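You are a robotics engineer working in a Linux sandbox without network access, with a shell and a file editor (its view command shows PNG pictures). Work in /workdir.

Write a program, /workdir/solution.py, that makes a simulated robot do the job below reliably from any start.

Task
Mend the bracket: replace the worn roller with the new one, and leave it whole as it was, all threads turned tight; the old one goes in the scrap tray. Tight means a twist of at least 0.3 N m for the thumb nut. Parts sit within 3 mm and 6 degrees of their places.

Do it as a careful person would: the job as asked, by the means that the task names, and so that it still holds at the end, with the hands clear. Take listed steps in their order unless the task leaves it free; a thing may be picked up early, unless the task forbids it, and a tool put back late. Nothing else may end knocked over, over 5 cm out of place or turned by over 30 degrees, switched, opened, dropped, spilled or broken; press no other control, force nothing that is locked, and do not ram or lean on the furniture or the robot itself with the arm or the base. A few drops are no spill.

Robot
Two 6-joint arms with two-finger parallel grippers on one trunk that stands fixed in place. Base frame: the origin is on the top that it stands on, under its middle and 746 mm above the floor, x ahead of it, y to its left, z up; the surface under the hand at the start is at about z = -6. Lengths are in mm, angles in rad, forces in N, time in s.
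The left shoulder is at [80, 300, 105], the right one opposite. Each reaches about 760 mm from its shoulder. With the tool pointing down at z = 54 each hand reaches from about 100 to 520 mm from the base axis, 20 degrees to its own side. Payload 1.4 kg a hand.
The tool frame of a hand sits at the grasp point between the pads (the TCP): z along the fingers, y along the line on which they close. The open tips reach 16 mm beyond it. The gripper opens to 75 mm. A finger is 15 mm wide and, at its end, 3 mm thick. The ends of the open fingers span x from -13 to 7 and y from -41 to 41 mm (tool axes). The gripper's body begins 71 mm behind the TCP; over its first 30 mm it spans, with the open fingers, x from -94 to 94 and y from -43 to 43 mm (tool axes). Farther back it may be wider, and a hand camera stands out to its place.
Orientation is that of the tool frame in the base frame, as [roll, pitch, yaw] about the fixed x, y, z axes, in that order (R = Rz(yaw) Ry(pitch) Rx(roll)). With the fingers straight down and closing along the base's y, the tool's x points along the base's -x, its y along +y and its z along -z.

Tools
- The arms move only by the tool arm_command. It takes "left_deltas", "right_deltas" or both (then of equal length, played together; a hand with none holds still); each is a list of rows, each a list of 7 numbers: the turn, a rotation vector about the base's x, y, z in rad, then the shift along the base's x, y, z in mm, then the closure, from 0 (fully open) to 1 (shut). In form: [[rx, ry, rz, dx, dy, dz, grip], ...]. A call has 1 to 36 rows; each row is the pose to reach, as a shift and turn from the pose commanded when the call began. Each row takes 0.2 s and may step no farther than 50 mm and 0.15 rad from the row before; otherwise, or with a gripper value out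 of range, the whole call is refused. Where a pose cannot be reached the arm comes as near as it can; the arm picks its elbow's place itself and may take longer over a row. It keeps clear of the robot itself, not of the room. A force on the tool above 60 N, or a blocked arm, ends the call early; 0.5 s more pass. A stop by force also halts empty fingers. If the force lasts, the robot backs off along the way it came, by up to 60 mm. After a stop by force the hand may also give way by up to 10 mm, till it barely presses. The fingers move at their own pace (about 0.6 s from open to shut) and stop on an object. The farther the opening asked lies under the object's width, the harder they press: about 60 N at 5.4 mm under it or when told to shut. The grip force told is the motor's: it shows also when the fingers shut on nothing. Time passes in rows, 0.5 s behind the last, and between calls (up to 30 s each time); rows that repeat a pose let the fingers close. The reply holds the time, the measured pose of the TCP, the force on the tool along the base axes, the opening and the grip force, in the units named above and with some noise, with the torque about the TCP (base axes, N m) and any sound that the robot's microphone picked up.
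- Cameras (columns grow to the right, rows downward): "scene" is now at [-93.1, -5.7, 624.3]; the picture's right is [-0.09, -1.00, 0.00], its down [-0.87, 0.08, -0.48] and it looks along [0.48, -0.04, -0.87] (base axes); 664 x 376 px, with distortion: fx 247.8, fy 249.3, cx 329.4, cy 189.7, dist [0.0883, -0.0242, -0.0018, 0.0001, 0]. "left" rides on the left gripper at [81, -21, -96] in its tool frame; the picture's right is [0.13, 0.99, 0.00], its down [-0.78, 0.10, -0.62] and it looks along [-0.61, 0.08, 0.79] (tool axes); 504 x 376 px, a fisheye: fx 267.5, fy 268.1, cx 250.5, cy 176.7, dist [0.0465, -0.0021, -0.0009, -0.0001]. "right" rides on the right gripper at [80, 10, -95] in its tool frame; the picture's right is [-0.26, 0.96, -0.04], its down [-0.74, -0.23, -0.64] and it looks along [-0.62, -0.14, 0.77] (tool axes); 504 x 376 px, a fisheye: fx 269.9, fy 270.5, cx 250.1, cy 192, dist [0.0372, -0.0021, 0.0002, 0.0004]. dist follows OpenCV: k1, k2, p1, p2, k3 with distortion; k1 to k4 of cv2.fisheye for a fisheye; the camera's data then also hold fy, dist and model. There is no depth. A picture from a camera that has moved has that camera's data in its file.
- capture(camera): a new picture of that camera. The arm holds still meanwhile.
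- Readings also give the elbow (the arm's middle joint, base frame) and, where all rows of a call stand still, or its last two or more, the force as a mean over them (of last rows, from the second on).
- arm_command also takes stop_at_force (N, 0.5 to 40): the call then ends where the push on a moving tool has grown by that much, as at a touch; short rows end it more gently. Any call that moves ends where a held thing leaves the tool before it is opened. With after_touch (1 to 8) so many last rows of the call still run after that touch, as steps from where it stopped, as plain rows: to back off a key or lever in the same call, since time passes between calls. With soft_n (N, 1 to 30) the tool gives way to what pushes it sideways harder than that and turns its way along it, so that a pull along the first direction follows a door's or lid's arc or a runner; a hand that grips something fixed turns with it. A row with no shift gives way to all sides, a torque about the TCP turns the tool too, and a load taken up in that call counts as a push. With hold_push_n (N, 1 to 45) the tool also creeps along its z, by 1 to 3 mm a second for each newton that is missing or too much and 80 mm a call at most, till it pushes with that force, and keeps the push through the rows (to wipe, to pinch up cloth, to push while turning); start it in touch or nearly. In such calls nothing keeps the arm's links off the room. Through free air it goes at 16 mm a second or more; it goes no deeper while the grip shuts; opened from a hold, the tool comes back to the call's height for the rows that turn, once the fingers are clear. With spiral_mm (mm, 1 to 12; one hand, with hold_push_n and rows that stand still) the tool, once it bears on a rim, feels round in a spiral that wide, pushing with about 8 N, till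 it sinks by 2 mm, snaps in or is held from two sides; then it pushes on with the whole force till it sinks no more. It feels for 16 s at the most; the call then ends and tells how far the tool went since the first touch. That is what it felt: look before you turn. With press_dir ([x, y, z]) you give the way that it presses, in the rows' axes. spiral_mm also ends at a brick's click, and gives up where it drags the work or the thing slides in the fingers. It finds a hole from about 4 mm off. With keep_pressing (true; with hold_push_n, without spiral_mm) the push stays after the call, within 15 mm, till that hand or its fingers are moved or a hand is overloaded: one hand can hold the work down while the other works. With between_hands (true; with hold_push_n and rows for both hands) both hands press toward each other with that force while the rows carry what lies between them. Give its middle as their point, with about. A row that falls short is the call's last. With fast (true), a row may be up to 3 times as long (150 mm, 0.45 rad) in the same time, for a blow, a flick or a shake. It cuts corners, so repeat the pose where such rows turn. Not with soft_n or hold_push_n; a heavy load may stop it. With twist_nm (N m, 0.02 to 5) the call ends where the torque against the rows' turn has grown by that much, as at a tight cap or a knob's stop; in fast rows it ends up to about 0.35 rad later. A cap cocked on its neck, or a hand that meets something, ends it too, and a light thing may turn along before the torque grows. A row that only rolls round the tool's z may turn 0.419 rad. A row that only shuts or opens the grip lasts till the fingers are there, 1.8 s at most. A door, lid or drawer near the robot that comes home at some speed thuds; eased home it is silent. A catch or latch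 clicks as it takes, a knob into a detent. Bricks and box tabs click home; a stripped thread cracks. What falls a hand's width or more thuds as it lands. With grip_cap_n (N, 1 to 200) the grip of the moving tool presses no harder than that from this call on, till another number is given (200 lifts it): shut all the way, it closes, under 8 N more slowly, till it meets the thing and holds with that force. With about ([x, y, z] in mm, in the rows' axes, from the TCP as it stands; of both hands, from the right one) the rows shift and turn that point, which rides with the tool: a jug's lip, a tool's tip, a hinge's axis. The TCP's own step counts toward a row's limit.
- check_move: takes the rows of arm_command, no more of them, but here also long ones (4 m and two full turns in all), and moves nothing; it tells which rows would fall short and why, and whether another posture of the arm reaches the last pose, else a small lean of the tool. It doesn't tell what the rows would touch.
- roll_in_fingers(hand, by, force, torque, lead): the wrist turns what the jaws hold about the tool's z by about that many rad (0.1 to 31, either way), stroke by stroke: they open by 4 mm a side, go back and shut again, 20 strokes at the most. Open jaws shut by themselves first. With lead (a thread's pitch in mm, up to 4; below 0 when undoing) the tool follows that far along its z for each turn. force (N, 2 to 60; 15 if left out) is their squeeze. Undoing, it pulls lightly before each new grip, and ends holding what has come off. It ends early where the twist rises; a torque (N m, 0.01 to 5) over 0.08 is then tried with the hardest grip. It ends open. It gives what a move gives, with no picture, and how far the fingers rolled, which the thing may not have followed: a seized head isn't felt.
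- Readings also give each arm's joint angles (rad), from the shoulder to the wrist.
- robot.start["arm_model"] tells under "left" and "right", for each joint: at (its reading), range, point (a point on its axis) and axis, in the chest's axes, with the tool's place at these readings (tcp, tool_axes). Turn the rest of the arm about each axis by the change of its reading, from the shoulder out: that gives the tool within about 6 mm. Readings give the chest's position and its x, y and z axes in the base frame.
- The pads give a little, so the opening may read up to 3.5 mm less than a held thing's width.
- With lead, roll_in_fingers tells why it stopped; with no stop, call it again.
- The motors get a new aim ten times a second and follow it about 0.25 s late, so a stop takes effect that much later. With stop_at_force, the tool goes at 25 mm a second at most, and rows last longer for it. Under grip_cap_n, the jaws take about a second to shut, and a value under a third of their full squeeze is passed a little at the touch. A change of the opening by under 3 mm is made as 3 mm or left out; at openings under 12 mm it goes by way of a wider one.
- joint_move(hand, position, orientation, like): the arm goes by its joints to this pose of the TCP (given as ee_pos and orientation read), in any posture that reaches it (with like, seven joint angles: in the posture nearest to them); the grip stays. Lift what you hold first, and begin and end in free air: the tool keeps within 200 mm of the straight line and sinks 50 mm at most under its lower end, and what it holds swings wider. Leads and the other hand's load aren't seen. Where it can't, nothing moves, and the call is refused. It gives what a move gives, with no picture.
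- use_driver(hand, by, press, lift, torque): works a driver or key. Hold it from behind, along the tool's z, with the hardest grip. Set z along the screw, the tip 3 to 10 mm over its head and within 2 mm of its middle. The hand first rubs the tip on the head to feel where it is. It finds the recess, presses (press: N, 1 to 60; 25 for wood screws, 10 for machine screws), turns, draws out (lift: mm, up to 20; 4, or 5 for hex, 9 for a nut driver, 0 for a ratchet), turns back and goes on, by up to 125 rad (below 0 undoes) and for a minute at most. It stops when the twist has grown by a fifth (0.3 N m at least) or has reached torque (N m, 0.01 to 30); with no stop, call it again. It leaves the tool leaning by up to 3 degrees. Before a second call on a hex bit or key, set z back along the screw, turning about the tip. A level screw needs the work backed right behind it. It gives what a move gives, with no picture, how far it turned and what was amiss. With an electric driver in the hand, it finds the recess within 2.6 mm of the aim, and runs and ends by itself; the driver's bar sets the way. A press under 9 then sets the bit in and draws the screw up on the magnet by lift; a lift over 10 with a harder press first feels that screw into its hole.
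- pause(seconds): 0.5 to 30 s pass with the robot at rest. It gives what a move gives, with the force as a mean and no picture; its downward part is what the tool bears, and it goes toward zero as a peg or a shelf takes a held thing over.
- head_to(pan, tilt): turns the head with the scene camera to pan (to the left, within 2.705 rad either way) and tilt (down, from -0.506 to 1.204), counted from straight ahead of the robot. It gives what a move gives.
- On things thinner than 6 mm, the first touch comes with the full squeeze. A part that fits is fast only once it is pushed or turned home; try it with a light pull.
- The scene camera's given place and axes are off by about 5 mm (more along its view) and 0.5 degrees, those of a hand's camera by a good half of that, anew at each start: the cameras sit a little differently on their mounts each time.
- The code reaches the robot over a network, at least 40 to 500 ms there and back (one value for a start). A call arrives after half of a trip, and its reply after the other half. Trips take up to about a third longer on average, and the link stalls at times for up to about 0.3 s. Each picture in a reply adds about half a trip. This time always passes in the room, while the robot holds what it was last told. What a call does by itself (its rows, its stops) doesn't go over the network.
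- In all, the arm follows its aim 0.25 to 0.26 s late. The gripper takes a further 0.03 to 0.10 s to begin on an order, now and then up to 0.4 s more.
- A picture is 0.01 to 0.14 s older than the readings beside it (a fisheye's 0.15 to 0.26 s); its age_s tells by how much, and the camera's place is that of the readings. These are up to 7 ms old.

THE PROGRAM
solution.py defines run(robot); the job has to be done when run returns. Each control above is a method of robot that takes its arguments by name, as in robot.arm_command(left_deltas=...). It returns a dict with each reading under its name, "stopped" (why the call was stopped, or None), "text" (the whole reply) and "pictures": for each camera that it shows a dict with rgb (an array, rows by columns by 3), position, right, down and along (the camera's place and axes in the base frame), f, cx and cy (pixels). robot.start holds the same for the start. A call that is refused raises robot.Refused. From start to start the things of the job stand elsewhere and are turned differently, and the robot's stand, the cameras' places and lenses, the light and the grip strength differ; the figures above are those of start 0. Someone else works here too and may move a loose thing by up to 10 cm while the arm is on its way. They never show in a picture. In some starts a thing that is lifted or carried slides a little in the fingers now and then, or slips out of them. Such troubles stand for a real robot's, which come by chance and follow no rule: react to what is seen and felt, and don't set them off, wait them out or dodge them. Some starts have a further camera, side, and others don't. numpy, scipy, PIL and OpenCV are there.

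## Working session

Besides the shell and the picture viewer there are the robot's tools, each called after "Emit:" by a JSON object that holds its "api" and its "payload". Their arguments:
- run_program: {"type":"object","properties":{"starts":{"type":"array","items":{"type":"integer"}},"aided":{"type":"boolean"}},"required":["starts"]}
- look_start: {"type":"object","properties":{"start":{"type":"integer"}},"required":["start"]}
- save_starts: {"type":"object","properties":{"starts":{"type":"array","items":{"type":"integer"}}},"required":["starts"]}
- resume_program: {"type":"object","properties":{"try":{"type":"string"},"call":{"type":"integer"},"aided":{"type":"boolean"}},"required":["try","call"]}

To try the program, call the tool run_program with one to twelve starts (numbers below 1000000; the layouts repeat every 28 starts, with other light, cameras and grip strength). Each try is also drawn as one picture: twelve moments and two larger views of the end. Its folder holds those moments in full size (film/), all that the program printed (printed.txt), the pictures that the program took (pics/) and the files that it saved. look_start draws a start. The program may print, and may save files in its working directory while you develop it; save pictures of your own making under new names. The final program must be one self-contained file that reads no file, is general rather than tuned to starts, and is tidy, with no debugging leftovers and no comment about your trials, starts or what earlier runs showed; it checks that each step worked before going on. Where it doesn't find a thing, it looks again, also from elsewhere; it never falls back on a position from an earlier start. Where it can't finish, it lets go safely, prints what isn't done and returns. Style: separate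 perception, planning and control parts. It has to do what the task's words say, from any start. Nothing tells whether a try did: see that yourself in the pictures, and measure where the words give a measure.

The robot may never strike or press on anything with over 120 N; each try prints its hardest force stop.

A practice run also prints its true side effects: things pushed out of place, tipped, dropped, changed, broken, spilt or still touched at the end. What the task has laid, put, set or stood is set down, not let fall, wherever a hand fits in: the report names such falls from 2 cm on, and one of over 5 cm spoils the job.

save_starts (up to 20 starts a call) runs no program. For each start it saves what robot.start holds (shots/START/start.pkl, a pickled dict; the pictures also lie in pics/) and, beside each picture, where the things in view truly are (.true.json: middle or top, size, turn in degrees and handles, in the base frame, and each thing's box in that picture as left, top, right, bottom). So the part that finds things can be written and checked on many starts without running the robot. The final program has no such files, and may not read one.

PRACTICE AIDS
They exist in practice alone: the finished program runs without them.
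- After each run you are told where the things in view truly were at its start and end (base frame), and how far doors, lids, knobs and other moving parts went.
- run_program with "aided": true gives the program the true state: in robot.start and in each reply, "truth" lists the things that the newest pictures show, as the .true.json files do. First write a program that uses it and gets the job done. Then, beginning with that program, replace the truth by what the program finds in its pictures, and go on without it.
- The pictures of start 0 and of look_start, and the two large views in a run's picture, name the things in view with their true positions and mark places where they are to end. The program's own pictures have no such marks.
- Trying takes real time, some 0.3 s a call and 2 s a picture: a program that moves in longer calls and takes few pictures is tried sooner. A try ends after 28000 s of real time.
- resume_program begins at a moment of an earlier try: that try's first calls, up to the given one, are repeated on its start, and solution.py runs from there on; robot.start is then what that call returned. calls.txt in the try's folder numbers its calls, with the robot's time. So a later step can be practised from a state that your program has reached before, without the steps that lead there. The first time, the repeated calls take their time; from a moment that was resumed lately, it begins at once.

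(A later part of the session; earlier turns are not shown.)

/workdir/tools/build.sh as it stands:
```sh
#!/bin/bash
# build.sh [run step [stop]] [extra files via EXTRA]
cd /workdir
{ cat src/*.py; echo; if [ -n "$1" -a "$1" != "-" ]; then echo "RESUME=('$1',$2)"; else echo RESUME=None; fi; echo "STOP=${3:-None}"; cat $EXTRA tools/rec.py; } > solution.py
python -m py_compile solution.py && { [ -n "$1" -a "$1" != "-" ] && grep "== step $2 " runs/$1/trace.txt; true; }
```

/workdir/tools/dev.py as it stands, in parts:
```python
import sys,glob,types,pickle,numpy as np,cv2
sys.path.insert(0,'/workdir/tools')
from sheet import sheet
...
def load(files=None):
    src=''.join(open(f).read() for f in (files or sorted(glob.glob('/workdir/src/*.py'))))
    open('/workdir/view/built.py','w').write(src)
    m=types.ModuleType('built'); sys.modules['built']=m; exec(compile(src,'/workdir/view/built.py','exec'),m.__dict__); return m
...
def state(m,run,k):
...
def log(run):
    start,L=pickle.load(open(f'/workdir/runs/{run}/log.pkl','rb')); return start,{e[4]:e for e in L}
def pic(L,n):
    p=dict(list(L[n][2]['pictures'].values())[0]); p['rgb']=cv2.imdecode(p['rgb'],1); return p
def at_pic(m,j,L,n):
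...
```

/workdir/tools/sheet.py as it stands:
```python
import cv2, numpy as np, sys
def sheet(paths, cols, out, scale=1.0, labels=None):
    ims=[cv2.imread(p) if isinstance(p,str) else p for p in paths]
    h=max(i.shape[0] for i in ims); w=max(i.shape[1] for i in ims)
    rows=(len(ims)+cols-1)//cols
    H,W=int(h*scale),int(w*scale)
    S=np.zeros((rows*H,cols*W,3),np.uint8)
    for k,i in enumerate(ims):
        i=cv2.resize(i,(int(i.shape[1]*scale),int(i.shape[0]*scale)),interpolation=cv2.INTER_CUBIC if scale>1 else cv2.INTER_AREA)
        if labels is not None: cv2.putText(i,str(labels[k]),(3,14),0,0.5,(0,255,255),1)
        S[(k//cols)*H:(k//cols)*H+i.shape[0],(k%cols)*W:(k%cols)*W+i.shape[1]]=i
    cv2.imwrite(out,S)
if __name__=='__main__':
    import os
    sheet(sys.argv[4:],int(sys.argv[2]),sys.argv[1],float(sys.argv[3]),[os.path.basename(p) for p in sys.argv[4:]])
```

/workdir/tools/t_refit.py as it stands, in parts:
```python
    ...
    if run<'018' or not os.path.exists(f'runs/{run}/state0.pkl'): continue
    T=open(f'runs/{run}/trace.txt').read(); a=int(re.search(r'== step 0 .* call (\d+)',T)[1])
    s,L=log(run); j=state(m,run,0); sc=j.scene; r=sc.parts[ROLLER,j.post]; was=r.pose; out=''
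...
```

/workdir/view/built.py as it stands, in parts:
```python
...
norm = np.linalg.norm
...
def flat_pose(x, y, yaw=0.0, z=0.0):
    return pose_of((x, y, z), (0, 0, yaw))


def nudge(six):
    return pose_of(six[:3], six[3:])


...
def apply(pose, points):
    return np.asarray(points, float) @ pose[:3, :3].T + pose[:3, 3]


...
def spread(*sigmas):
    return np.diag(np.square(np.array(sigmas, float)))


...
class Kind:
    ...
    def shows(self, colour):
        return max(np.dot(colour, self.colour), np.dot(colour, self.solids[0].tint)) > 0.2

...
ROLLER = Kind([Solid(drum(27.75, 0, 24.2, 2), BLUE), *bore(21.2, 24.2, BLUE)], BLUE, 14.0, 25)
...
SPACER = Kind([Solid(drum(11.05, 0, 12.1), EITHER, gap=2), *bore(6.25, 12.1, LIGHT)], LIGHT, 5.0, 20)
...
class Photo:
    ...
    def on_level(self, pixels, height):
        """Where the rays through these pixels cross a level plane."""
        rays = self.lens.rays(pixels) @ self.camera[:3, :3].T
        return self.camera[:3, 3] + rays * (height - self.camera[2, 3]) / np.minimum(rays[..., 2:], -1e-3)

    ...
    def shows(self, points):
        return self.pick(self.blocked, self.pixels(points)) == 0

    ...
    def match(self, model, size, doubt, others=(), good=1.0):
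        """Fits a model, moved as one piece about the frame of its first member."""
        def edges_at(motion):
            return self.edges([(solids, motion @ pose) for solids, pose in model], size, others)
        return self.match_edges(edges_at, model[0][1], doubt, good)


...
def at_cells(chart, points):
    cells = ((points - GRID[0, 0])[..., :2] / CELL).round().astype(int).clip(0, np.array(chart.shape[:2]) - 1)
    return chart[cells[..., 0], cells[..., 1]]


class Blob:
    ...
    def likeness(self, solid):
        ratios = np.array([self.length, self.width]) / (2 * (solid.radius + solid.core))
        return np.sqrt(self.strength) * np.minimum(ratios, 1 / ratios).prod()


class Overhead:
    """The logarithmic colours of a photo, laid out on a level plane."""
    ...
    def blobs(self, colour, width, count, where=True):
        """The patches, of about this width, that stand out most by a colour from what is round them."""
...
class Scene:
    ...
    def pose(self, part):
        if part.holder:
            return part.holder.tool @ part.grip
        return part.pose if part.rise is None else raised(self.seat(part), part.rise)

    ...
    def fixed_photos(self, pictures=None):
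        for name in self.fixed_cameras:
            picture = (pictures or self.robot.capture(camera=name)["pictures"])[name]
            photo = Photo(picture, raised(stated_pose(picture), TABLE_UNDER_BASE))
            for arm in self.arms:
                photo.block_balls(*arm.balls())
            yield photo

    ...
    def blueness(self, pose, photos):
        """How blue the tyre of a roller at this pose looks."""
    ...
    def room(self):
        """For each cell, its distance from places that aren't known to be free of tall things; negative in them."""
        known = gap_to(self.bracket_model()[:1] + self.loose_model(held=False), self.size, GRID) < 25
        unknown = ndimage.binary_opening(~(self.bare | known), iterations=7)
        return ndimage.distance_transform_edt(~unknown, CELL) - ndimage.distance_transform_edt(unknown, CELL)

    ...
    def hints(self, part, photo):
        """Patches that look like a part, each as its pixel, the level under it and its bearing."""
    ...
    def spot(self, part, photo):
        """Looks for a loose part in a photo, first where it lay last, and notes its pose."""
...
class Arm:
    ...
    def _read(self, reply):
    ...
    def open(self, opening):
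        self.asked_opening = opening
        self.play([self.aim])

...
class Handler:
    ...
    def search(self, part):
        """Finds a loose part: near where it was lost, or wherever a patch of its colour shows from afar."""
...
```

```bash
cd /workdir && cat > /tmp/b.py <<'E'
import sys,os,time,re; sys.path.insert(0,'/workdir/tools')
from dev import *
m=load(); from built import *
s,L=log('021_start43'); j=state(m,'021_start43',8); sc=j.scene
part=sc.parts[SPACER,j.post]; was=part.pose; part.pose=None; kind=part.kind
for n in (581,464,623):
    ph=at_pic(m,j,L,n)
    ov=Overhead(ph,6); print(at_cells(ov.seen,was[:3,3]),at_cells(sc.room(),was[:3,3]))
    for b in ov.blobs(kind.colour,kind.cue.width,60,sc.room()>-22):
        if norm(b.middle-was[:3,3])<40: print(b.middle,b.strength,b.width,b.length,b.likeness(kind.cue))
for run in ('018_start102','018_start107','018_start77'):
    T=open(f'runs/{run}/trace.txt').read(); print([l[:100] for l in T[:T.index('== step 0')].split('\n') if 'spot new' in l and 'True' in l])
    s,L=log(run); n=int([l for l in T.split('\n') if 'spot new' in l and 'True' in l][0].split()[0]); print([(k,L[k][1]) for k in L if k<=n and L[k][0]=='capture'][-8:], T[:T.index('== step 0')].count('spot new'))
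E
python /tmp/b.py
```

```text
True 99.40824915468535
[ 236.51 -390.94    0.  ] 0.4658930169906829 30.256486892700195 75.57644653320312 0.1457883025185123
True 99.40824915468535
[ 240.  -385.5    0. ] 0.37750814608503636 21.0 24.0 0.5376148010856434
True 99.40824915468535
[ 240.  -385.5    0. ] 0.4106259577531417 21.0 24.0 0.5607008996824859
[' 22 spot new roller True [ 689.4 -364.1    1.7]']
[(12, {'camera': 'right'}), (13, {'camera': 'scene'}), (14, {'camera': 'side'}), (16, {'camera': 'right'}), (18, {'camera': 'right'}), (20, {'camera': 'right'}), (21, {'camera': 'scene'}), (22, {'camera': 'side'})] 2
[' 20 spot new roller True [ 554.  -208.3    0.6]']
[(8, {'camera': 'left'}), (10, {'camera': 'left'}), (12, {'camera': 'left'}), (13, {'camera': 'scene'}), (15, {'camera': 'left'}), (17, {'camera': 'left'}), (19, {'camera': 'left'}), (20, {'camera': 'scene'})] 1
[' 23 spot new roller True [ 147.1 -386.4   -0.1]']
[(12, {'camera': 'right'}), (13, {'camera': 'scene'}), (14, {'camera': 'side'}), (16, {'camera': 'right'}), (18, {'camera': 'right'}), (20, {'camera': 'right'}), (22, {'camera': 'right'}), (23, {'camera': 'scene'})] 1
```

```bash
cd /workdir && cat > /tmp/b.py <<'E'
import sys,os,time,re; sys.path.insert(0,'/workdir/tools')
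from dev import *
m=load(); from built import *
for run,ns in (('018_start102',(13,14,21,22)),('018_start107',(13,20)),('018_start77',(13,14,23)),('020_start33',range(13,24)),('020_start105',range(13,24))):
    s,L=log(run); j=state(m,run,0); sc=j.scene; r=sc.parts[ROLLER,j.post]; was=r.pose
    for n in ns:
        if L[n][0]!='capture' or L[n][1]['camera'] in('left','right'): continue
        for k in range(n,0,-1):
            if 'left_opening' in L[k][2]:
                for a in j.arms: a._read(L[k][2])
                break
        sc.fixed_cameras=[L[n][1]['camera']]; ph=next(sc.fixed_photos({L[n][1]['camera']:pic(L,n)})); r.pose=None
        print(run,n,sc.fixed_cameras,sc.spot(r,ph),None if r.pose is None else r.pose[:2,3],was[:2,3],[ph.on_level(p,l)[:2].round().tolist() for p,l,_ in sc.hints(r,ph)][:3])
E
python /tmp/b.py; tools/build.sh
```

```text
018_start102 13 ['scene'] False None [ 689.36 -364.05] [[704.0, -371.0]]
018_start102 14 ['side'] False None [ 689.36 -364.05] []
018_start102 21 ['scene'] False None [ 689.36 -364.05] [[702.0, -370.0]]
018_start102 22 ['side'] False None [ 689.36 -364.05] []
018_start107 13 ['scene'] True [ 554.47 -208.23] [ 554.03 -208.29] [[556.0, -208.0], [770.0, -673.0], [588.0, -451.0]]
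018_start107 20 ['scene'] True [ 554.4  -208.33] [ 554.03 -208.29] [[557.0, -209.0], [591.0, 584.0], [769.0, -673.0]]
018_start77 13 ['scene'] False None [ 147.12 -386.4 ] [[557.0, -751.0]]
018_start77 14 ['side'] False None [ 147.12 -386.4 ] [[147.0, -398.0], [-25.0, -45.0], [424.0, -349.0]]
018_start77 23 ['scene'] False None [ 147.12 -386.4 ] [[169.0, -385.0]]
020_start33 13 ['side'] False None [ 480.21 -367.35] [[486.0, -380.0]]
020_start33 22 ['scene'] True [ 480.55 -367.63] [ 480.21 -367.35] [[482.0, -370.0], [40.0, -402.0], [607.0, 428.0]]
020_start105 13 ['scene'] False None [ 143.23 -390.85] [[477.0, 489.0], [587.0, 441.0], [11.0, -8.0]]
020_start105 14 ['side'] False None [ 143.23 -390.85] [[129.0, -390.0], [111.0, 106.0], [423.0, -347.0]]
020_start105 23 ['scene'] False None [ 143.23 -390.85] [[592.0, 441.0], [477.0, 489.0], [165.0, -390.0]]
```

```bash
cd /workdir && cat >> /tmp/b.py <<'E'
        for h in list(sc.hints(r,ph))[:3]:
            g=flat_pose(*ph.on_level(h[0],12)[:2])
            if norm((g-was)[:2,3])<40:
                mt=ph.match([(ROLLER.solids,g)],sc.size,spread(5,5,1,.002,.002,1e-4),good=.85)
                print('    d',round(norm((g-ph.camera)[:3,3])),'shown',ph.shows(apply(g,ROLLER.hull)).mean().round(2),mt.count,round(mt.quality,2),sc.blueness(g@nudge(mt.offset),[ph]),at_cells(sc.room(),g[:3,3]))
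E
python /tmp/b.py | cut -c1-110
```

```text
018_start102 13 ['scene'] False None [ 689.36 -364.05] [[704.0, -371.0]]
    d 1839 shown 0.91 103 0.71 1.0726560592651366 -23.430749027719962
018_start102 14 ['side'] False None [ 689.36 -364.05] []
018_start102 21 ['scene'] False None [ 689.36 -364.05] [[702.0, -370.0]]
    d 1837 shown 1.0 142 0.66 1.043761825561523 -21.213203435596427
018_start102 22 ['side'] False None [ 689.36 -364.05] []
018_start107 13 ['scene'] True [ 554.47 -208.23] [ 554.03 -208.29] [[556.0, -208.0], [770.0, -673.0], [588.0, 
    d 932 shown 1.0 142 0.85 1.1017927169799804 108.41586599755591
018_start107 20 ['scene'] True [ 554.4  -208.33] [ 554.03 -208.29] [[557.0, -209.0], [591.0, 584.0], [769.0, -
    d 933 shown 1.0 142 0.82 1.199165058135986 105.51303237041384
018_start77 13 ['scene'] False None [ 147.12 -386.4 ] [[557.0, -751.0]]
018_start77 14 ['side'] False None [ 147.12 -386.4 ] [[147.0, -398.0], [-25.0, -45.0], [424.0, -349.0]]
    d 2519 shown 0.89 141 0.68 0.8219826221466064 -29.546573405388315
018_start77 23 ['scene'] False None [ 147.12 -386.4 ] [[169.0, -385.0]]
    d 777 shown 0.63 51 0.93 0.6070226669311523 -16.15549442140351
020_start33 13 ['side'] False None [ 480.21 -367.35] [[486.0, -380.0]]
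    d 2154 shown 1.0 142 0.68 1.1660385608673094 -26.832815729997478
020_start33 22 ['scene'] True [ 480.55 -367.63] [ 480.21 -367.35] [[482.0, -370.0], [40.0, -402.0], [607.0, 42
    d 925 shown 1.0 142 0.75 1.0616214752197264 203.16003544004417
020_start105 13 ['scene'] False None [ 143.23 -390.85] [[477.0, 489.0], [587.0, 441.0], [11.0, -8.0]]
020_start105 14 ['side'] False None [ 143.23 -390.85] [[129.0, -390.0], [111.0, 106.0], [423.0, -347.0]]
    d 1995 shown 1.0 142 0.84 1.1281463146209716 -36.124783736376884
020_start105 23 ['scene'] False None [ 143.23 -390.85] [[592.0, 441.0], [477.0, 489.0], [165.0, -390.0]]
    d 783 shown 0.64 53 0.96 0.7895233154296872 -18.973665961010276
```

Emit:
{"api": "run_program", "payload": {"starts": [112,113,115,44,45,47,52,53,54,130,133,163]}}

```text
start 112: the program ran to its end; ended at 1717 s after 979 calls; force stops 0; side effects: none; picture: runs/022_start112/film.png
truly, at the start (base frame, mm): bracket plate middle [299.0, -125.0, 46.0], turned -73.0 degrees; new roller middle [335.0, -348.0, 5.0], turned 165.0 degrees; roller middle [325.0, -212.0, 28.0], turned -73.0 degrees; nylon spacer middle [273.0, -39.0, 53.0], turned -73.0 degrees; axle brace middle [299.0, -125.0, 68.0], turned -73.0 degrees; idler arm middle [285.0, -78.0, 85.0], turned -73.0 degrees; damping bush middle [273.0, -39.0, 81.0], turned -73.0 degrees; damping bush middle [325.0, -212.0, 81.0], turned -73.0 degrees; retaining ring middle [273.0, -39.0, 44.0], turned -73.0 degrees; retaining ring middle [325.0, -212.0, 44.0], turned -73.0 degrees; thumb nut middle [273.0, -39.0, 95.0], turned 109.0 degrees; thumb nut middle [325.0, -212.0, 95.0], turned -145.0 degrees; worn roller middle [273.0, -39.0, 28.0], turned -73.0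 degrees; scrap top [465.0, 181.0, -2.0], turned -81.0 degrees; scrap tray middle [465.0, 181.0, 7.0], turned -81.0 degrees; leaflet middle [590.0, -337.0, 127.0], turned -95.0 degrees
truly, at the end (base frame, mm): bracket plate middle [300.0, -126.0, 46.0], turned -73.0 degrees; new roller middle [275.0, -40.0, 28.0], turned -136.0 degrees; roller middle [327.0, -212.0, 28.0], turned -73.0 degrees; nylon spacer middle [274.0, -40.0, 53.0], turned -87.0 degrees; nylon spacer middle [327.0, -212.0, 53.0], turned -73.0 degrees; axle brace middle [300.0, -125.0, 68.0], turned -73.0 degrees; idler arm middle [286.0, -79.0, 85.0], turned -73.0 degrees; damping bush middle [274.0, -40.0, 81.0], turned -71.0 degrees; damping bush middle [327.0, -213.0, 81.0], turned -24.0 degrees; retaining ring middle [274.0, -40.0, 44.0], turned -69.0 degrees; retaining ring middle [327.0, -212.0, 44.0], turned -73.0 degrees; thumb nut middle [274.0, -40.0, 94.0], turned 133.0 degrees; thumb nut middle [327.0, -212.0, 94.0], turned -69.0 degrees; worn roller middle [474.0, 181.0, 9.0], turned 9.0 degrees; scrap top [465.0, 181.0, -2.0], turned -81.0 degrees; scrap tray middle [465.0, 181.0, 7.0], turned -81.0 degrees
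The roller is replaced and both thumb nuts are tight.
['== step 18 take the hands clear call 978 t 1712.7 size 0.946']
real 3109 cpu 54

start 113: the program ran to its end; ended at 1645 s after 1007 calls; force stops 0; side effects: none; picture: runs/022_start113/film.png
truly, at the start (base frame, mm): bracket plate middle [321.0, -100.0, 49.0], turned -62.0 degrees; new roller middle [439.0, -414.0, 9.0], turned 145.0 degrees; roller middle [362.0, -178.0, 31.0], turned -62.0 degrees; nylon spacer middle [279.0, -21.0, 56.0], turned -62.0 degrees; nylon spacer middle [362.0, -178.0, 56.0], turned -62.0 degrees; axle brace middle [321.0, -100.0, 71.0], turned -62.0 degrees; idler arm middle [298.0, -57.0, 87.0], turned -62.0 degrees; damping bush middle [279.0, -21.0, 83.0], turned -62.0 degrees; damping bush middle [362.0, -178.0, 83.0], turned -62.0 degrees; retaining ring middle [279.0, -21.0, 47.0], turned -62.0 degrees; retaining ring middle [362.0, -178.0, 47.0], turned -62.0 degrees; thumb nut middle [279.0, -21.0, 97.0], turned -62.0 degrees; thumb nut middle [362.0, -178.0, 97.0], turned -62.0 degrees; worn roller middle [279.0, -21.0, 31.0], turned -62.0 degrees; scrap top [508.0, 250.0, 2.0], turned -89.0 degrees; scrap tray middle [508.0, 250.0, 11.0], turned -89.0 degrees
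truly, at the end (base frame, mm): bracket plate middle [321.0, -100.0, 49.0], turned -62.0 degrees; new roller middle [280.0, -21.0, 31.0], turned -146.0 degrees; roller middle [362.0, -178.0, 31.0], turned -62.0 degrees; nylon spacer middle [280.0, -21.0, 56.0], turned -26.0 degrees; nylon spacer middle [362.0, -178.0, 56.0], turned -62.0 degrees; axle brace middle [322.0, -99.0, 71.0], turned -62.0 degrees; idler arm middle [299.0, -56.0, 87.0], turned -61.0 degrees; damping bush middle [280.0, -20.0, 83.0], turned -94.0 degrees; damping bush middle [362.0, -178.0, 83.0], turned -77.0 degrees; retaining ring middle [280.0, -21.0, 47.0], turned -17.0 degrees; retaining ring middle [362.0, -178.0, 47.0], turned -62.0 degrees; thumb nut middle [280.0, -21.0, 97.0], turned -80.0 degrees; thumb nut middle [362.0, -178.0, 97.0], turned -59.0 degrees; worn roller middle [515.0, 252.0, 13.0], turned 69.0 degrees; scrap top [508.0, 250.0, 2.0], turned -89.0 degrees; scrap tray middle [508.0, 250.0, 11.0], turned -89.0 degrees
The roller is replaced and both thumb nuts are tight.
['== step 18 take the hands clear call 1006 t 1640.5 size 0.92']
real 3208 cpu 57

start 115: the program ran to its end; ended at 1654 s after 925 calls; force stops 0; side effects: none; picture: runs/022_start115/film.png
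truly, at the start (base frame, mm): bracket plate middle [349.0, -181.0, 47.0], turned -37.0 degrees; new roller middle [448.0, -408.0, 6.0], turned 22.0 degrees; roller middle [421.0, -236.0, 29.0], turned -37.0 degrees; nylon spacer middle [276.0, -126.0, 54.0], turned -37.0 degrees; axle brace middle [349.0, -181.0, 69.0], turned -37.0 degrees; idler arm middle [309.0, -151.0, 87.0], turned -37.0 degrees; damping bush middle [276.0, -126.0, 82.0], turned -37.0 degrees; damping bush middle [421.0, -236.0, 82.0], turned -37.0 degrees; retaining ring middle [276.0, -126.0, 45.0], turned -37.0 degrees; retaining ring middle [421.0, -236.0, 45.0], turned -37.0 degrees; thumb nut middle [276.0, -126.0, 96.0], turned -37.0 degrees; thumb nut middle [421.0, -236.0, 98.0], turned 107.0 degrees; worn roller middle [276.0, -126.0, 29.0], turned -37.0 degrees; scrap top [454.0, 196.0, -1.0], turned -77.0 degrees; scrap tray middle [454.0, 196.0, 9.0], turned -77.0 degrees; leaflet middle [663.0, -222.0, 121.0], turned -75.0 degrees
truly, at the end (base frame, mm): bracket plate middle [349.0, -182.0, 47.0], turned -37.0 degrees; new roller middle [276.0, -126.0, 29.0], turned 78.0 degrees; roller middle [421.0, -237.0, 29.0], turned -37.0 degrees; nylon spacer middle [277.0, -127.0, 54.0], turned -36.0 degrees; axle brace middle [349.0, -181.0, 69.0], turned -37.0 degrees; idler arm middle [310.0, -151.0, 87.0], turned -37.0 degrees; damping bush middle [277.0, -126.0, 82.0], turned -9.0 degrees; damping bush middle [422.0, -237.0, 82.0], turned -32.0 degrees; retaining ring middle [276.0, -127.0, 45.0], turned -35.0 degrees; retaining ring middle [421.0, -237.0, 45.0], turned -37.0 degrees; thumb nut middle [276.0, -127.0, 96.0], turned 16.0 degrees; thumb nut middle [421.0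, -237.0, 96.0], turned -3.0 degrees; worn roller middle [461.0, 196.0, 10.0], turned 64.0 degrees; scrap top [454.0, 196.0, -1.0], turned -77.0 degrees; scrap tray middle [454.0, 196.0, 9.0], turned -77.0 degrees; leaflet middle [663.0, -222.0, 121.0], turned -75.0 degrees
The roller is replaced and both thumb nuts are tight.
['== step 18 take the hands clear call 924 t 1650.5 size 0.958']
real 3042 cpu 52

start 44: the program ran to its end; ended at 1884 s after 1156 calls; force stops 0; side effects: none; picture: runs/022_start44/film.png
truly, at the start (base frame, mm): bracket plate middle [333.0, -116.0, 48.0], turned -162.0 degrees; new roller middle [289.0, -514.0, 9.0], turned 162.0 degrees; roller middle [249.0, -142.0, 31.0], turned -162.0 degrees; nylon spacer middle [417.0, -89.0, 55.0], turned -162.0 degrees; nylon spacer middle [249.0, -142.0, 55.0], turned -162.0 degrees; axle brace middle [333.0, -116.0, 70.0], turned -162.0 degrees; idler arm middle [379.0, -101.0, 87.0], turned -162.0 degrees; damping bush middle [417.0, -89.0, 83.0], turned -162.0 degrees; damping bush middle [249.0, -142.0, 83.0], turned -162.0 degrees; retaining ring middle [417.0, -89.0, 46.0], turned -162.0 degrees; retaining ring middle [249.0, -142.0, 46.0], turned -162.0 degrees; thumb nut middle [417.0, -89.0, 96.0], turned -9.0 degrees; thumb nut middle [249.0, -142.0, 98.0], turned 73.0 degrees; worn roller middle [417.0, -89.0, 31.0], turned -162.0 degrees; scrap top [469.0, 156.0, 1.0], turned -101.0 degrees; scrap tray middle [469.0, 156.0, 10.0], turned -101.0 degrees
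truly, at the end (base frame, mm): bracket plate middle [333.0, -116.0, 48.0], turned -162.0 degrees; new roller middle [418.0, -89.0, 31.0], turned -123.0 degrees; roller middle [249.0, -143.0, 31.0], turned -163.0 degrees; nylon spacer middle [249.0, -142.0, 55.0], turned -162.0 degrees; axle brace middle [333.0, -116.0, 70.0], turned -162.0 degrees; idler arm middle [379.0, -102.0, 87.0], turned -163.0 degrees; damping bush middle [418.0, -89.0, 83.0], turned -158.0 degrees; damping bush middle [249.0, -142.0, 83.0], turned -148.0 degrees; retaining ring middle [418.0, -89.0, 46.0], turned -170.0 degrees; retaining ring middle [249.0, -142.0, 46.0], turned -162.0 degrees; thumb nut middle [418.0, -89.0, 96.0], turned 155.0 degrees; thumb nut middle [249.0, -142.0, 96.0], turned -108.0 degrees; worn roller middle [477.0, 153.0, 12.0], turned -73.0 degrees; scrap top [469.0, 156.0, 1.0], turned -101.0 degrees; scrap tray middle [469.0, 156.0, 10.0], turned -101.0 degrees; leaflet middle [637.0, -321.0, 128.0], turned -90.0 degrees
While trying to take off the retaining ring: the hands would be in each other's way
While trying to take off the retaining ring: the hands would be in each other's way
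While trying to take off the retaining ring: the hands would be in each other's way
While trying to fit the retaining ring: the retaining ring slipped out of the fingers
While trying to fit the thumb nut: a thumb nut doesn't get tight
While trying to fit the thumb nut: the hands would be in each other's way
While trying to fit the thumb nut: a thumb nut doesn't get tight
The roller is replaced and both thumb nuts are tight.
['== step 18 take the hands clear call 1155 t 1880.2 size 0.92']
real 3666 cpu 89

start 45: the program ran to its end; ended at 1505 s after 946 calls; force stops 0; side effects: none; picture: runs/022_start45/film.png
truly, at the start (base frame, mm): bracket plate middle [254.0, -55.0, 45.0], turned -28.0 degrees; new roller middle [369.0, -222.0, 5.0], turned 61.0 degrees; roller middle [333.0, -97.0, 28.0], turned -28.0 degrees; nylon spacer middle [333.0, -97.0, 53.0], turned -28.0 degrees; axle brace middle [254.0, -55.0, 68.0], turned -28.0 degrees; idler arm middle [211.0, -33.0, 85.0], turned -28.0 degrees; damping bush middle [333.0, -97.0, 80.0], turned -28.0 degrees; retaining ring middle [175.0, -14.0, 43.0], turned -28.0 degrees; retaining ring middle [333.0, -97.0, 43.0], turned -28.0 degrees; thumb nut middle [175.0, -14.0, 95.0], turned 99.0 degrees; thumb nut middle [333.0, -97.0, 95.0], turned 23.0 degrees; worn roller middle [175.0, -14.0, 28.0], turned -28.0 degrees; scrap top [490.0, 247.0, -2.0], turned -82.0 degrees; scrap tray middle [490.0, 247.0, 7.0], turned -82.0 degrees; leaflet middle [594.0, -79.0, 120.0], turned -94.0 degrees
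truly, at the end (base frame, mm): bracket plate middle [250.0, -63.0, 45.0], turned -31.0 degrees; new roller middle [173.0, -17.0, 28.0], turned 94.0 degrees; roller middle [327.0, -109.0, 28.0], turned -31.0 degrees; nylon spacer middle [173.0, -18.0, 53.0], turned -40.0 degrees; nylon spacer middle [327.0, -109.0, 53.0], turned -31.0 degrees; axle brace middle [250.0, -64.0, 68.0], turned -31.0 degrees; idler arm middle [208.0, -39.0, 84.0], turned -31.0 degrees; damping bush middle [173.0, -18.0, 80.0], turned -60.0 degrees; damping bush middle [326.0, -110.0, 80.0], turned -60.0 degrees; retaining ring middle [173.0, -17.0, 43.0], turned 88.0 degrees; retaining ring middle [327.0, -109.0, 43.0], turned -31.0 degrees; thumb nut middle [173.0, -17.0, 94.0], turned -130.0 degrees; thumb nut middle [327.0, -109.0, 94.0], turned 0.0 degrees; worn roller middle [494.0, 248.0, 9.0], turned 63.0 degrees; scrap top [490.0, 247.0, -2.0], turned -82.0 degrees; scrap tray middle [490.0, 247.0, 7.0], turned -82.0 degrees
While trying to fit the axle brace: the axle brace slipped out of the fingers
The roller is replaced and both thumb nuts are tight.
['== step 18 take the hands clear call 945 t 1500.7 size 0.943']
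real 2824 cpu 57

start 47: the program ran to its end; ended at 1893 s after 928 calls; force stops 0; side effects: none; picture: runs/022_start47/film.png
truly, at the start (base frame, mm): bracket plate middle [320.0, -123.0, 48.0], turned -80.0 degrees; new roller middle [404.0, -357.0, 8.0], turned -69.0 degrees; roller middle [336.0, -211.0, 31.0], turned -80.0 degrees; axle brace middle [320.0, -123.0, 71.0], turned -80.0 degrees; idler arm middle [311.0, -74.0, 88.0], turned -80.0 degrees; damping bush middle [304.0, -34.0, 83.0], turned -80.0 degrees; damping bush middle [336.0, -211.0, 83.0], turned -80.0 degrees; retaining ring middle [304.0, -34.0, 46.0], turned -80.0 degrees; retaining ring middle [336.0, -211.0, 46.0], turned -80.0 degrees; thumb nut middle [304.0, -34.0, 97.0], turned -80.0 degrees; thumb nut middle [336.0, -211.0, 97.0], turned -80.0 degrees; worn roller middle [304.0, -34.0, 31.0], turned -80.0 degrees; scrap top [483.0, 239.0, 1.0], turned -99.0 degrees; scrap tray middle [483.0, 239.0, 10.0], turned -99.0 degrees; leaflet middle [662.0, -284.0, 126.0], turned -84.0 degrees
truly, at the end (base frame, mm): bracket plate middle [320.0, -122.0, 48.0], turned -80.0 degrees; new roller middle [304.0, -33.0, 31.0], turned -10.0 degrees; roller middle [336.0, -210.0, 31.0], turned -80.0 degrees; nylon spacer middle [304.0, -34.0, 56.0], turned -165.0 degrees; nylon spacer middle [336.0, -210.0, 56.0], turned -80.0 degrees; axle brace middle [320.0, -123.0, 71.0], turned -80.0 degrees; idler arm middle [311.0, -74.0, 88.0], turned -80.0 degrees; damping bush middle [304.0, -34.0, 83.0], turned -73.0 degrees; damping bush middle [336.0, -211.0, 83.0], turned -92.0 degrees; retaining ring middle [304.0, -34.0, 46.0], turned 102.0 degrees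; retaining ring middle [336.0, -210.0, 46.0], turned -80.0 degrees; thumb nut middle [304.0, -34.0, 97.0], turned -103.0 degrees; thumb nut middle [336.0, -210.0, 97.0], turned -3.0 degrees; worn roller middle [502.0, 240.0, 12.0], turned 18.0 degrees; scrap top [483.0, 239.0, 1.0], turned -99.0 degrees; scrap tray middle [483.0, 239.0, 10.0], turned -99.0 degrees
The roller is replaced and both thumb nuts are tight.
['== step 18 take the hands clear call 927 t 1887.9 size 0.943']
real 3211 cpu 54

start 52: the program ran to its end; ended at 1767 s after 967 calls; force stops 0; side effects: none; picture: runs/022_start52/film.png
truly, at the start (base frame, mm): bracket plate middle [359.0, -154.0, 47.0], turned -78.0 degrees; new roller middle [264.0, -501.0, 5.0], turned -161.0 degrees; roller middle [378.0, -246.0, 29.0], turned -78.0 degrees; axle brace middle [359.0, -154.0, 70.0], turned -78.0 degrees; idler arm middle [348.0, -105.0, 88.0], turned -78.0 degrees; damping bush middle [340.0, -63.0, 83.0], turned -78.0 degrees; damping bush middle [378.0, -246.0, 83.0], turned -78.0 degrees; retaining ring middle [340.0, -63.0, 45.0], turned -78.0 degrees; retaining ring middle [378.0, -246.0, 45.0], turned -78.0 degrees; thumb nut middle [340.0, -63.0, 99.0], turned 111.0 degrees; thumb nut middle [378.0, -246.0, 99.0], turned 170.0 degrees; worn roller middle [340.0, -63.0, 29.0], turned -78.0 degrees; scrap top [541.0, 185.0, -3.0], turned -106.0 degrees; scrap tray middle [541.0, 185.0, 7.0], turned -106.0 degrees; leaflet middle [638.0, -336.0, 120.0], turned -108.0 degrees
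truly, at the end (base frame, mm): bracket plate middle [359.0, -154.0, 47.0], turned -78.0 degrees; new roller middle [340.0, -63.0, 29.0], turned -66.0 degrees; roller middle [378.0, -245.0, 29.0], turned -78.0 degrees; nylon spacer middle [340.0, -63.0, 55.0], turned -133.0 degrees; nylon spacer middle [378.0, -245.0, 55.0], turned -78.0 degrees; axle brace middle [359.0, -154.0, 70.0], turned -79.0 degrees; idler arm middle [350.0, -104.0, 88.0], turned -78.0 degrees; damping bush middle [341.0, -63.0, 83.0], turned -114.0 degrees; damping bush middle [377.0, -245.0, 83.0], turned -93.0 degrees; retaining ring middle [341.0, -63.0, 45.0], turned 73.0 degrees; retaining ring middle [378.0, -245.0, 45.0], turned -78.0 degrees; thumb nut middle [341.0, -63.0, 97.0], turned -166.0 degrees; thumb nut middle [378.0, -245.0, 97.0], turned -112.0 degrees; worn roller middle [555.0, 183.0, 9.0], turned 20.0 degrees; scrap top [540.0, 186.0, -3.0], turned -106.0 degrees; scrap tray middle [540.0, 186.0, 7.0], turned -106.0 degrees
While trying to put the worn roller in the scrap tray: the worn roller slipped out of the fingers
While trying to fit the new roller: the new roller slipped out of the fingers
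The roller is replaced and both thumb nuts are tight.
['== step 18 take the hands clear call 966 t 1762.3 size 0.980']
real 2852 cpu 59

start 53: the program ran to its end; ended at 2059 s after 970 calls; force stops 0; side effects: none; picture: runs/022_start53/film.png
truly, at the start (base frame, mm): bracket plate middle [276.0, -200.0, 45.0], turned -79.0 degrees; new roller middle [384.0, -472.0, 4.0], turned 36.0 degrees; roller middle [294.0, -289.0, 27.0], turned -79.0 degrees; axle brace middle [276.0, -200.0, 67.0], turned -79.0 degrees; idler arm middle [267.0, -151.0, 85.0], turned -79.0 degrees; damping bush middle [259.0, -111.0, 80.0], turned -79.0 degrees; damping bush middle [294.0, -289.0, 80.0], turned -79.0 degrees; retaining ring middle [259.0, -111.0, 43.0], turned -79.0 degrees; retaining ring middle [294.0, -289.0, 43.0], turned -79.0 degrees; thumb nut middle [259.0, -111.0, 94.0], turned -79.0 degrees; thumb nut middle [294.0, -289.0, 95.0], turned -133.0 degrees; worn roller middle [259.0, -111.0, 27.0], turned -79.0 degrees; scrap top [532.0, 156.0, -3.0], turned -114.0 degrees; scrap tray middle [532.0, 156.0, 7.0], turned -114.0 degrees; leaflet middle [666.0, -280.0, 119.0], turned -98.0 degrees
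truly, at the end (base frame, mm): bracket plate middle [279.0, -200.0, 45.0], turned -79.0 degrees; new roller middle [261.0, -112.0, 27.0], turned 129.0 degrees; roller middle [297.0, -289.0, 27.0], turned -78.0 degrees; nylon spacer middle [261.0, -111.0, 52.0], turned -78.0 degrees; axle brace middle [278.0, -201.0, 67.0], turned -79.0 degrees; idler arm middle [269.0, -151.0, 84.0], turned -78.0 degrees; damping bush middle [261.0, -112.0, 80.0], turned -85.0 degrees; damping bush middle [297.0, -289.0, 80.0], turned -94.0 degrees; retaining ring middle [261.0, -112.0, 43.0], turned 10.0 degrees; retaining ring middle [297.0, -289.0, 43.0], turned -79.0 degrees; thumb nut middle [261.0, -112.0, 94.0], turned -42.0 degrees; thumb nut middle [297.0, -289.0, 94.0], turned -77.0 degrees; worn roller middle [541.0, 162.0, 8.0], turned 70.0 degrees; scrap top [532.0, 156.0, -3.0], turned -114.0 degrees; scrap tray middle [532.0, 156.0, 7.0], turned -114.0 degrees; leaflet middle [666.0, -280.0, 119.0], turned -98.0 degrees
The roller is replaced and both thumb nuts are tight.
['== step 18 take the hands clear call 969 t 2054.0 size 0.952']
real 3569 cpu 56

start 54: the program ran to its end; ended at 1675 s after 1001 calls; force stops 0; side effects: none; picture: runs/022_start54/film.png
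truly, at the start (base frame, mm): bracket plate middle [378.0, -214.0, 44.0], turned -73.0 degrees; new roller middle [457.0, -506.0, 2.0], turned 71.0 degrees; roller middle [406.0, -304.0, 26.0], turned -73.0 degrees; axle brace middle [378.0, -214.0, 67.0], turned -73.0 degrees; idler arm middle [363.0, -165.0, 85.0], turned -73.0 degrees; damping bush middle [351.0, -124.0, 81.0], turned -72.0 degrees; damping bush middle [406.0, -304.0, 81.0], turned -73.0 degrees; retaining ring middle [351.0, -124.0, 42.0], turned -73.0 degrees; retaining ring middle [406.0, -304.0, 42.0], turned -73.0 degrees; thumb nut middle [351.0, -124.0, 97.0], turned -113.0 degrees; thumb nut middle [406.0, -304.0, 95.0], turned 29.0 degrees; worn roller middle [351.0, -124.0, 26.0], turned -73.0 degrees; scrap top [430.0, 245.0, -6.0], turned -80.0 degrees; scrap tray middle [430.0, 245.0, 4.0], turned -80.0 degrees; leaflet middle [597.0, -112.0, 119.0], turned -90.0 degrees
truly, at the end (base frame, mm): bracket plate middle [380.0, -213.0, 44.0], turned -73.0 degrees; new roller middle [353.0, -123.0, 26.0], turned 131.0 degrees; roller middle [407.0, -303.0, 26.0], turned -73.0 degrees; nylon spacer middle [352.0, -124.0, 52.0], turned -77.0 degrees; nylon spacer middle [407.0, -303.0, 52.0], turned -73.0 degrees; axle brace middle [380.0, -214.0, 67.0], turned -73.0 degrees; idler arm middle [366.0, -165.0, 85.0], turned -73.0 degrees; damping bush middle [352.0, -124.0, 81.0], turned -70.0 degrees; damping bush middle [408.0, -303.0, 81.0], turned -122.0 degrees; retaining ring middle [352.0, -123.0, 42.0], turned -75.0 degrees; retaining ring middle [407.0, -303.0, 42.0], turned -73.0 degrees; thumb nut middle [352.0, -123.0, 95.0], turned -94.0 degrees; thumb nut middle [407.0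, -303.0, 95.0], turned -51.0 degrees; worn roller middle [435.0, 246.0, 6.0], turned 39.0 degrees; scrap top [430.0, 245.0, -6.0], turned -80.0 degrees; scrap tray middle [430.0, 245.0, 4.0], turned -80.0 degrees
While trying to take off the spacer: the spacer slipped out of the fingers
The roller is replaced and both thumb nuts are tight.
['== step 18 take the hands clear call 1000 t 1671.6 size 0.98']
real 3123 cpu 55

start 130: the program ran to its end; ended at 1909 s after 1122 calls; force stops 0; side effects: none; picture: runs/022_start130/film.png
truly, at the start (base frame, mm): bracket plate middle [391.0, -235.0, 50.0], turned -61.0 degrees; new roller middle [692.0, -365.0, 8.0], turned -135.0 degrees; roller middle [437.0, -317.0, 32.0], turned -61.0 degrees; axle brace middle [391.0, -235.0, 74.0], turned -61.0 degrees; idler arm middle [365.0, -189.0, 92.0], turned -61.0 degrees; damping bush middle [344.0, -152.0, 87.0], turned -61.0 degrees; damping bush middle [437.0, -317.0, 87.0], turned -61.0 degrees; retaining ring middle [344.0, -152.0, 48.0], turned -61.0 degrees; retaining ring middle [437.0, -317.0, 48.0], turned -61.0 degrees; thumb nut middle [344.0, -152.0, 102.0], turned 57.0 degrees; thumb nut middle [437.0, -317.0, 103.0], turned -137.0 degrees; worn roller middle [344.0, -152.0, 32.0], turned -61.0 degrees; scrap top [235.0, 182.0, 0.0], turned -36.0 degrees; scrap tray middle [235.0, 182.0, 10.0], turned -36.0 degrees; leaflet middle [541.0, 32.0, 133.0], turned -33.0 degrees
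truly, at the end (base frame, mm): bracket plate middle [391.0, -235.0, 50.0], turned -61.0 degrees; new roller middle [345.0, -152.0, 32.0], turned -108.0 degrees; roller middle [437.0, -317.0, 32.0], turned -61.0 degrees; nylon spacer middle [344.0, -152.0, 58.0], turned -61.0 degrees; nylon spacer middle [437.0, -317.0, 58.0], turned -61.0 degrees; axle brace middle [391.0, -235.0, 74.0], turned -61.0 degrees; idler arm middle [366.0, -190.0, 92.0], turned -61.0 degrees; damping bush middle [344.0, -152.0, 87.0], turned 46.0 degrees; damping bush middle [436.0, -317.0, 87.0], turned -89.0 degrees; retaining ring middle [345.0, -152.0, 48.0], turned -60.0 degrees; retaining ring middle [437.0, -317.0, 48.0], turned -61.0 degrees; thumb nut middle [345.0, -152.0, 102.0], turned -31.0 degrees; thumb nut middle [437.0, -317.0, 102.0], turned -33.0 degrees; worn roller middle [238.0, 180.0, 12.0], turned 27.0 degrees; scrap top [235.0, 182.0, 0.0], turned -36.0 degrees; scrap tray middle [235.0, 182.0, 10.0], turned -36.0 degrees
While trying to fit the bush: the bush isn't on its seat
The roller is replaced and both thumb nuts are tight.
['== step 18 take the hands clear call 1121 t 1905.3 size 1.00']
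real 3507 cpu 75

start 133: the program ran to its end; ended at 1522 s after 997 calls; force stops 0; side effects: none; picture: runs/022_start133/film.png
truly, at the start (base frame, mm): bracket plate middle [375.0, -153.0, 49.0], turned -121.0 degrees; new roller middle [144.0, -389.0, 8.0], turned 128.0 degrees; roller middle [329.0, -230.0, 31.0], turned -121.0 degrees; axle brace middle [375.0, -153.0, 71.0], turned -121.0 degrees; idler arm middle [400.0, -111.0, 88.0], turned -121.0 degrees; damping bush middle [420.0, -76.0, 83.0], turned -121.0 degrees; damping bush middle [329.0, -230.0, 84.0], turned -121.0 degrees; retaining ring middle [420.0, -76.0, 47.0], turned -121.0 degrees; retaining ring middle [329.0, -230.0, 47.0], turned -121.0 degrees; thumb nut middle [420.0, -76.0, 97.0], turned -121.0 degrees; thumb nut middle [329.0, -230.0, 99.0], turned 6.0 degrees; worn roller middle [420.0, -76.0, 31.0], turned -121.0 degrees; scrap top [497.0, 273.0, 1.0], turned -84.0 degrees; scrap tray middle [497.0, 273.0, 11.0], turned -84.0 degrees; leaflet middle [641.0, -82.0, 129.0], turned -101.0 degrees; drum belt box middle [538.0, -596.0, 26.0], turned -142.0 degrees
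truly, at the end (base frame, mm): bracket plate middle [353.0, -141.0, 49.0], turned -135.0 degrees; new roller middle [417.0, -78.0, 31.0], turned 84.0 degrees; roller middle [289.0, -204.0, 31.0], turned -135.0 degrees; nylon spacer middle [416.0, -79.0, 56.0], turned -147.0 degrees; axle brace middle [353.0, -141.0, 71.0], turned -136.0 degrees; idler arm middle [388.0, -108.0, 88.0], turned -135.0 degrees; damping bush middle [417.0, -79.0, 83.0], turned -131.0 degrees; damping bush middle [289.0, -205.0, 83.0], turned -130.0 degrees; retaining ring middle [417.0, -79.0, 47.0], turned 140.0 degrees; retaining ring middle [289.0, -204.0, 47.0], turned -135.0 degrees; thumb nut middle [417.0, -79.0, 97.0], turned -125.0 degrees; thumb nut middle [289.0, -204.0, 97.0], turned -139.0 degrees; worn roller middle [503.0, 277.0, 12.0], turned 34.0 degrees; scrap top [497.0, 273.0, 1.0], turned -84.0 degrees; scrap tray middle [497.0, 273.0, 11.0], turned -84.0 degrees; drum belt box middle [538.0, -596.0, 26.0], turned -142.0 degrees
The roller is replaced and both thumb nuts are tight.
['== step 18 take the hands clear call 996 t 1517.8 size 0.945']
real 2981 cpu 68

start 163: the program ran to its end; ended at 2439 s after 1267 calls; force stops 0; side effects: none; picture: runs/022_start163/film.png
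truly, at the start (base frame, mm): bracket plate middle [415.0, 70.0, 50.0], turned -110.0 degrees; new roller middle [554.0, -207.0, 9.0], turned -25.0 degrees; roller middle [382.0, -16.0, 32.0], turned -110.0 degrees; nylon spacer middle [447.0, 157.0, 58.0], turned -110.0 degrees; nylon spacer middle [382.0, -16.0, 58.0], turned -110.0 degrees; axle brace middle [415.0, 70.0, 73.0], turned -110.0 degrees; idler arm middle [432.0, 118.0, 90.0], turned -110.0 degrees; damping bush middle [447.0, 157.0, 86.0], turned -110.0 degrees; damping bush middle [382.0, -16.0, 86.0], turned -110.0 degrees; retaining ring middle [447.0, 157.0, 48.0], turned -110.0 degrees; retaining ring middle [382.0, -16.0, 48.0], turned -110.0 degrees; thumb nut middle [447.0, 157.0, 100.0], turned -110.0 degrees; thumb nut middle [382.0, -16.0, 103.0], turned -73.0 degrees; worn roller middle [447.0, 157.0, 32.0], turned -110.0 degrees; scrap top [426.0, 345.0, 1.0], turned -80.0 degrees; scrap tray middle [426.0, 345.0, 11.0], turned -80.0 degrees
truly, at the end (base frame, mm): bracket plate middle [415.0, 70.0, 50.0], turned -111.0 degrees; new roller middle [448.0, 156.0, 32.0], turned 83.0 degrees; roller middle [383.0, -16.0, 32.0], turned -111.0 degrees; nylon spacer middle [383.0, -16.0, 58.0], turned -111.0 degrees; axle brace middle [415.0, 70.0, 73.0], turned -111.0 degrees; idler arm middle [433.0, 117.0, 90.0], turned -111.0 degrees; damping bush middle [448.0, 156.0, 86.0], turned -122.0 degrees; damping bush middle [382.0, -16.0, 86.0], turned -114.0 degrees; retaining ring middle [448.0, 156.0, 48.0], turned -178.0 degrees; retaining ring middle [383.0, -16.0, 48.0], turned -111.0 degrees; thumb nut middle [448.0, 156.0, 100.0], turned -70.0 degrees; thumb nut middle [383.0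, -16.0, 100.0], turned 173.0 degrees; worn roller middle [431.0, 347.0, 13.0], turned -86.0 degrees; scrap top [426.0, 345.0, 1.0], turned -80.0 degrees; scrap tray middle [426.0, 345.0, 11.0], turned -80.0 degrees
While trying to take off the retaining ring: the retaining ring slipped out of the fingers
While trying to take off the retaining ring: the hands would be in each other's way
The roller is replaced and both thumb nuts are tight.
['== step 18 take the hands clear call 1266 t 2434.7 size 0.97']
real 4485 cpu 101
```

```bash
cd /workdir; cat tools/tr.sh tools/why.sh; for r in runs/022_*; do echo -n "$r "; grep -E "tighten|let_go<release<screw_on|open<let_go<release" $r/trace.txt | python -c "
import sys,re
L=sys.stdin.read().split('\n'); out=[]; cur=[]
for l in L:
    if 'tighten' in l: cur.append(float(re.search(r'Tz (\S+)',l)[1]))
    elif cur: out.append((len(cur),cur[-3:])); cur=[]
print(out)"; done; grep "== step" runs/022_start133/trace.txt | sed 's/take off the//; s/size.*bracket//' | cut -c1-100
```

```text
#!/bin/bash
# tr.sh run from to : compact trace between call numbers
awk -v a=${2:-0} -v b=${3:-99999} '{n=($1=="#")?$2:$1; if (n+0>0) cur=n+0; if ((cur>=a&&cur<=b)) print}' /workdir/runs/$1/trace.txt | sed -E 's/ +/ /g; s/\[ /[/g; s/ \]/]/g; s/ play//; s/<(attempt|remove|install)//g; s/_m<//; s/look_at_bracket<look_at_bracket/bracket/; s/ err \[[^]]*\]/'"${ERR:+&}"'/' | cut -c1-${W:-190}
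#!/bin/bash
# why.sh run pattern [calls before] [nth] : the trace before a trouble, without the fits
l=$(grep -n "$2" /workdir/runs/$1/trace.txt | grep -v '   #' | sed -n "${4:-1}p" | cut -d: -f1)
n=$(head -$l /workdir/runs/$1/trace.txt | awk '$1+0>0{n=$1} END{print n}')
/workdir/tools/tr.sh $1 $((n-${3:-8})) $n | grep -v 'fit<fits'
runs/022_start112 [(15, [0.49, 0.49, 0.62]), (16, [0.47, 0.5, 0.59])]
runs/022_start113 [(31, [0.48, 0.53, 0.55]), (35, [0.47, 0.58, 0.61])]
runs/022_start115 [(18, [0.54, 0.53, 0.54]), (17, [0.49, 0.47, 0.53])]
runs/022_start130 [(28, [0.52, 0.55, 0.55]), (18, [0.48, 0.59, 0.59])]
runs/022_start133 [(15, [0.59, 0.51, 0.55]), (24, [0.55, 0.51, 0.51])]
runs/022_start163 [(15, [0.49, 0.49, 0.56]), (15, [0.47, 0.56, 0.56])]
runs/022_start44 [(18, [0.51, 0.56, 0.55]), (17, [0.53, 0.55, 0.56])]
runs/022_start45 [(30, [0.49, 0.52, 0.58]), (21, [0.48, 0.57, 0.6])]
runs/022_start47 [(17, [0.45, 0.57, 0.57]), (19, [0.47, 0.47, 0.56])]
runs/022_start52 [(15, [0.52, 0.52, 0.58]), (17, [0.48, 0.53, 0.53])]
runs/022_start53 [(16, [0.54, 0.52, 0.51]), (18, [0.5, 0.49, 0.54])]
runs/022_start54 [(13, [0.47, 0.49, 0.53]), (16, [0.51, 0.5, 0.57])]
== step -1 find the things call 0 t 0  [0. 0. 0.]
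== step 0  thumb nut call 23 t 36.3  [ 374.69 -152.01 -120.44]
== step 1  thumb nut call 148 t 268.7  [ 378.49 -154.22 -121.18]
== step 2  bush call 234 t 435.4  [ 379.38 -155.02 -120.59]
== step 3  bush call 254 t 463.1  [ 380.4  -154.34 -120.45]
== step 4  idler arm call 275 t 488.3  [ 379.12 -155.09 -120.34]
== step 5  axle brace call 295 t 515.8  [ 379.54 -154.67 -120.36]
== step 6  spacer call 318 t 546.4  [ 379.92 -155.1  -120.38]
== step 7  retaining ring call 342 t 579.0  [ 379.78 -154.29 -120.26]
== step 8 put the worn roller in the scrap tray call 386 t 648.5  [ 380.41 -155.19 -120.71]
== step 9 fit the new roller call 432 t 718.4  [ 381.9  -155.14 -120.78]
== step 10 fit the retaining ring call 532 t 776.7  [ 380.01 -154.51 -120.48]
== step 11 fit the spacer call 578 t 836.6  [ 379.58 -154.83 -120.46]
== step 12 fit the axle brace call 606 t 873.4  [ 379.72 -154.37 -120.35]
== step 13 fit the idler arm call 632 t 909.9  [ 379.75 -155.62 -120.41]
== step 14 fit the bush call 663 t 946.1  [ 379.58 -154.92 -120.41]
== step 15 fit the bush call 690 t 978.8  [ 379.31 -154.66 -120.35]
== step 16 fit the thumb nut call 715 t 1009.5  [ 380.14 -156.38 -120.31]
== step 17 fit the thumb nut call 841 t 1243.1  [ 377.18 -153.67 -121.38]
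== step 18 take the hands clear call 996 t 1517.8  [ 357.61 -142.86 -134.66]
```

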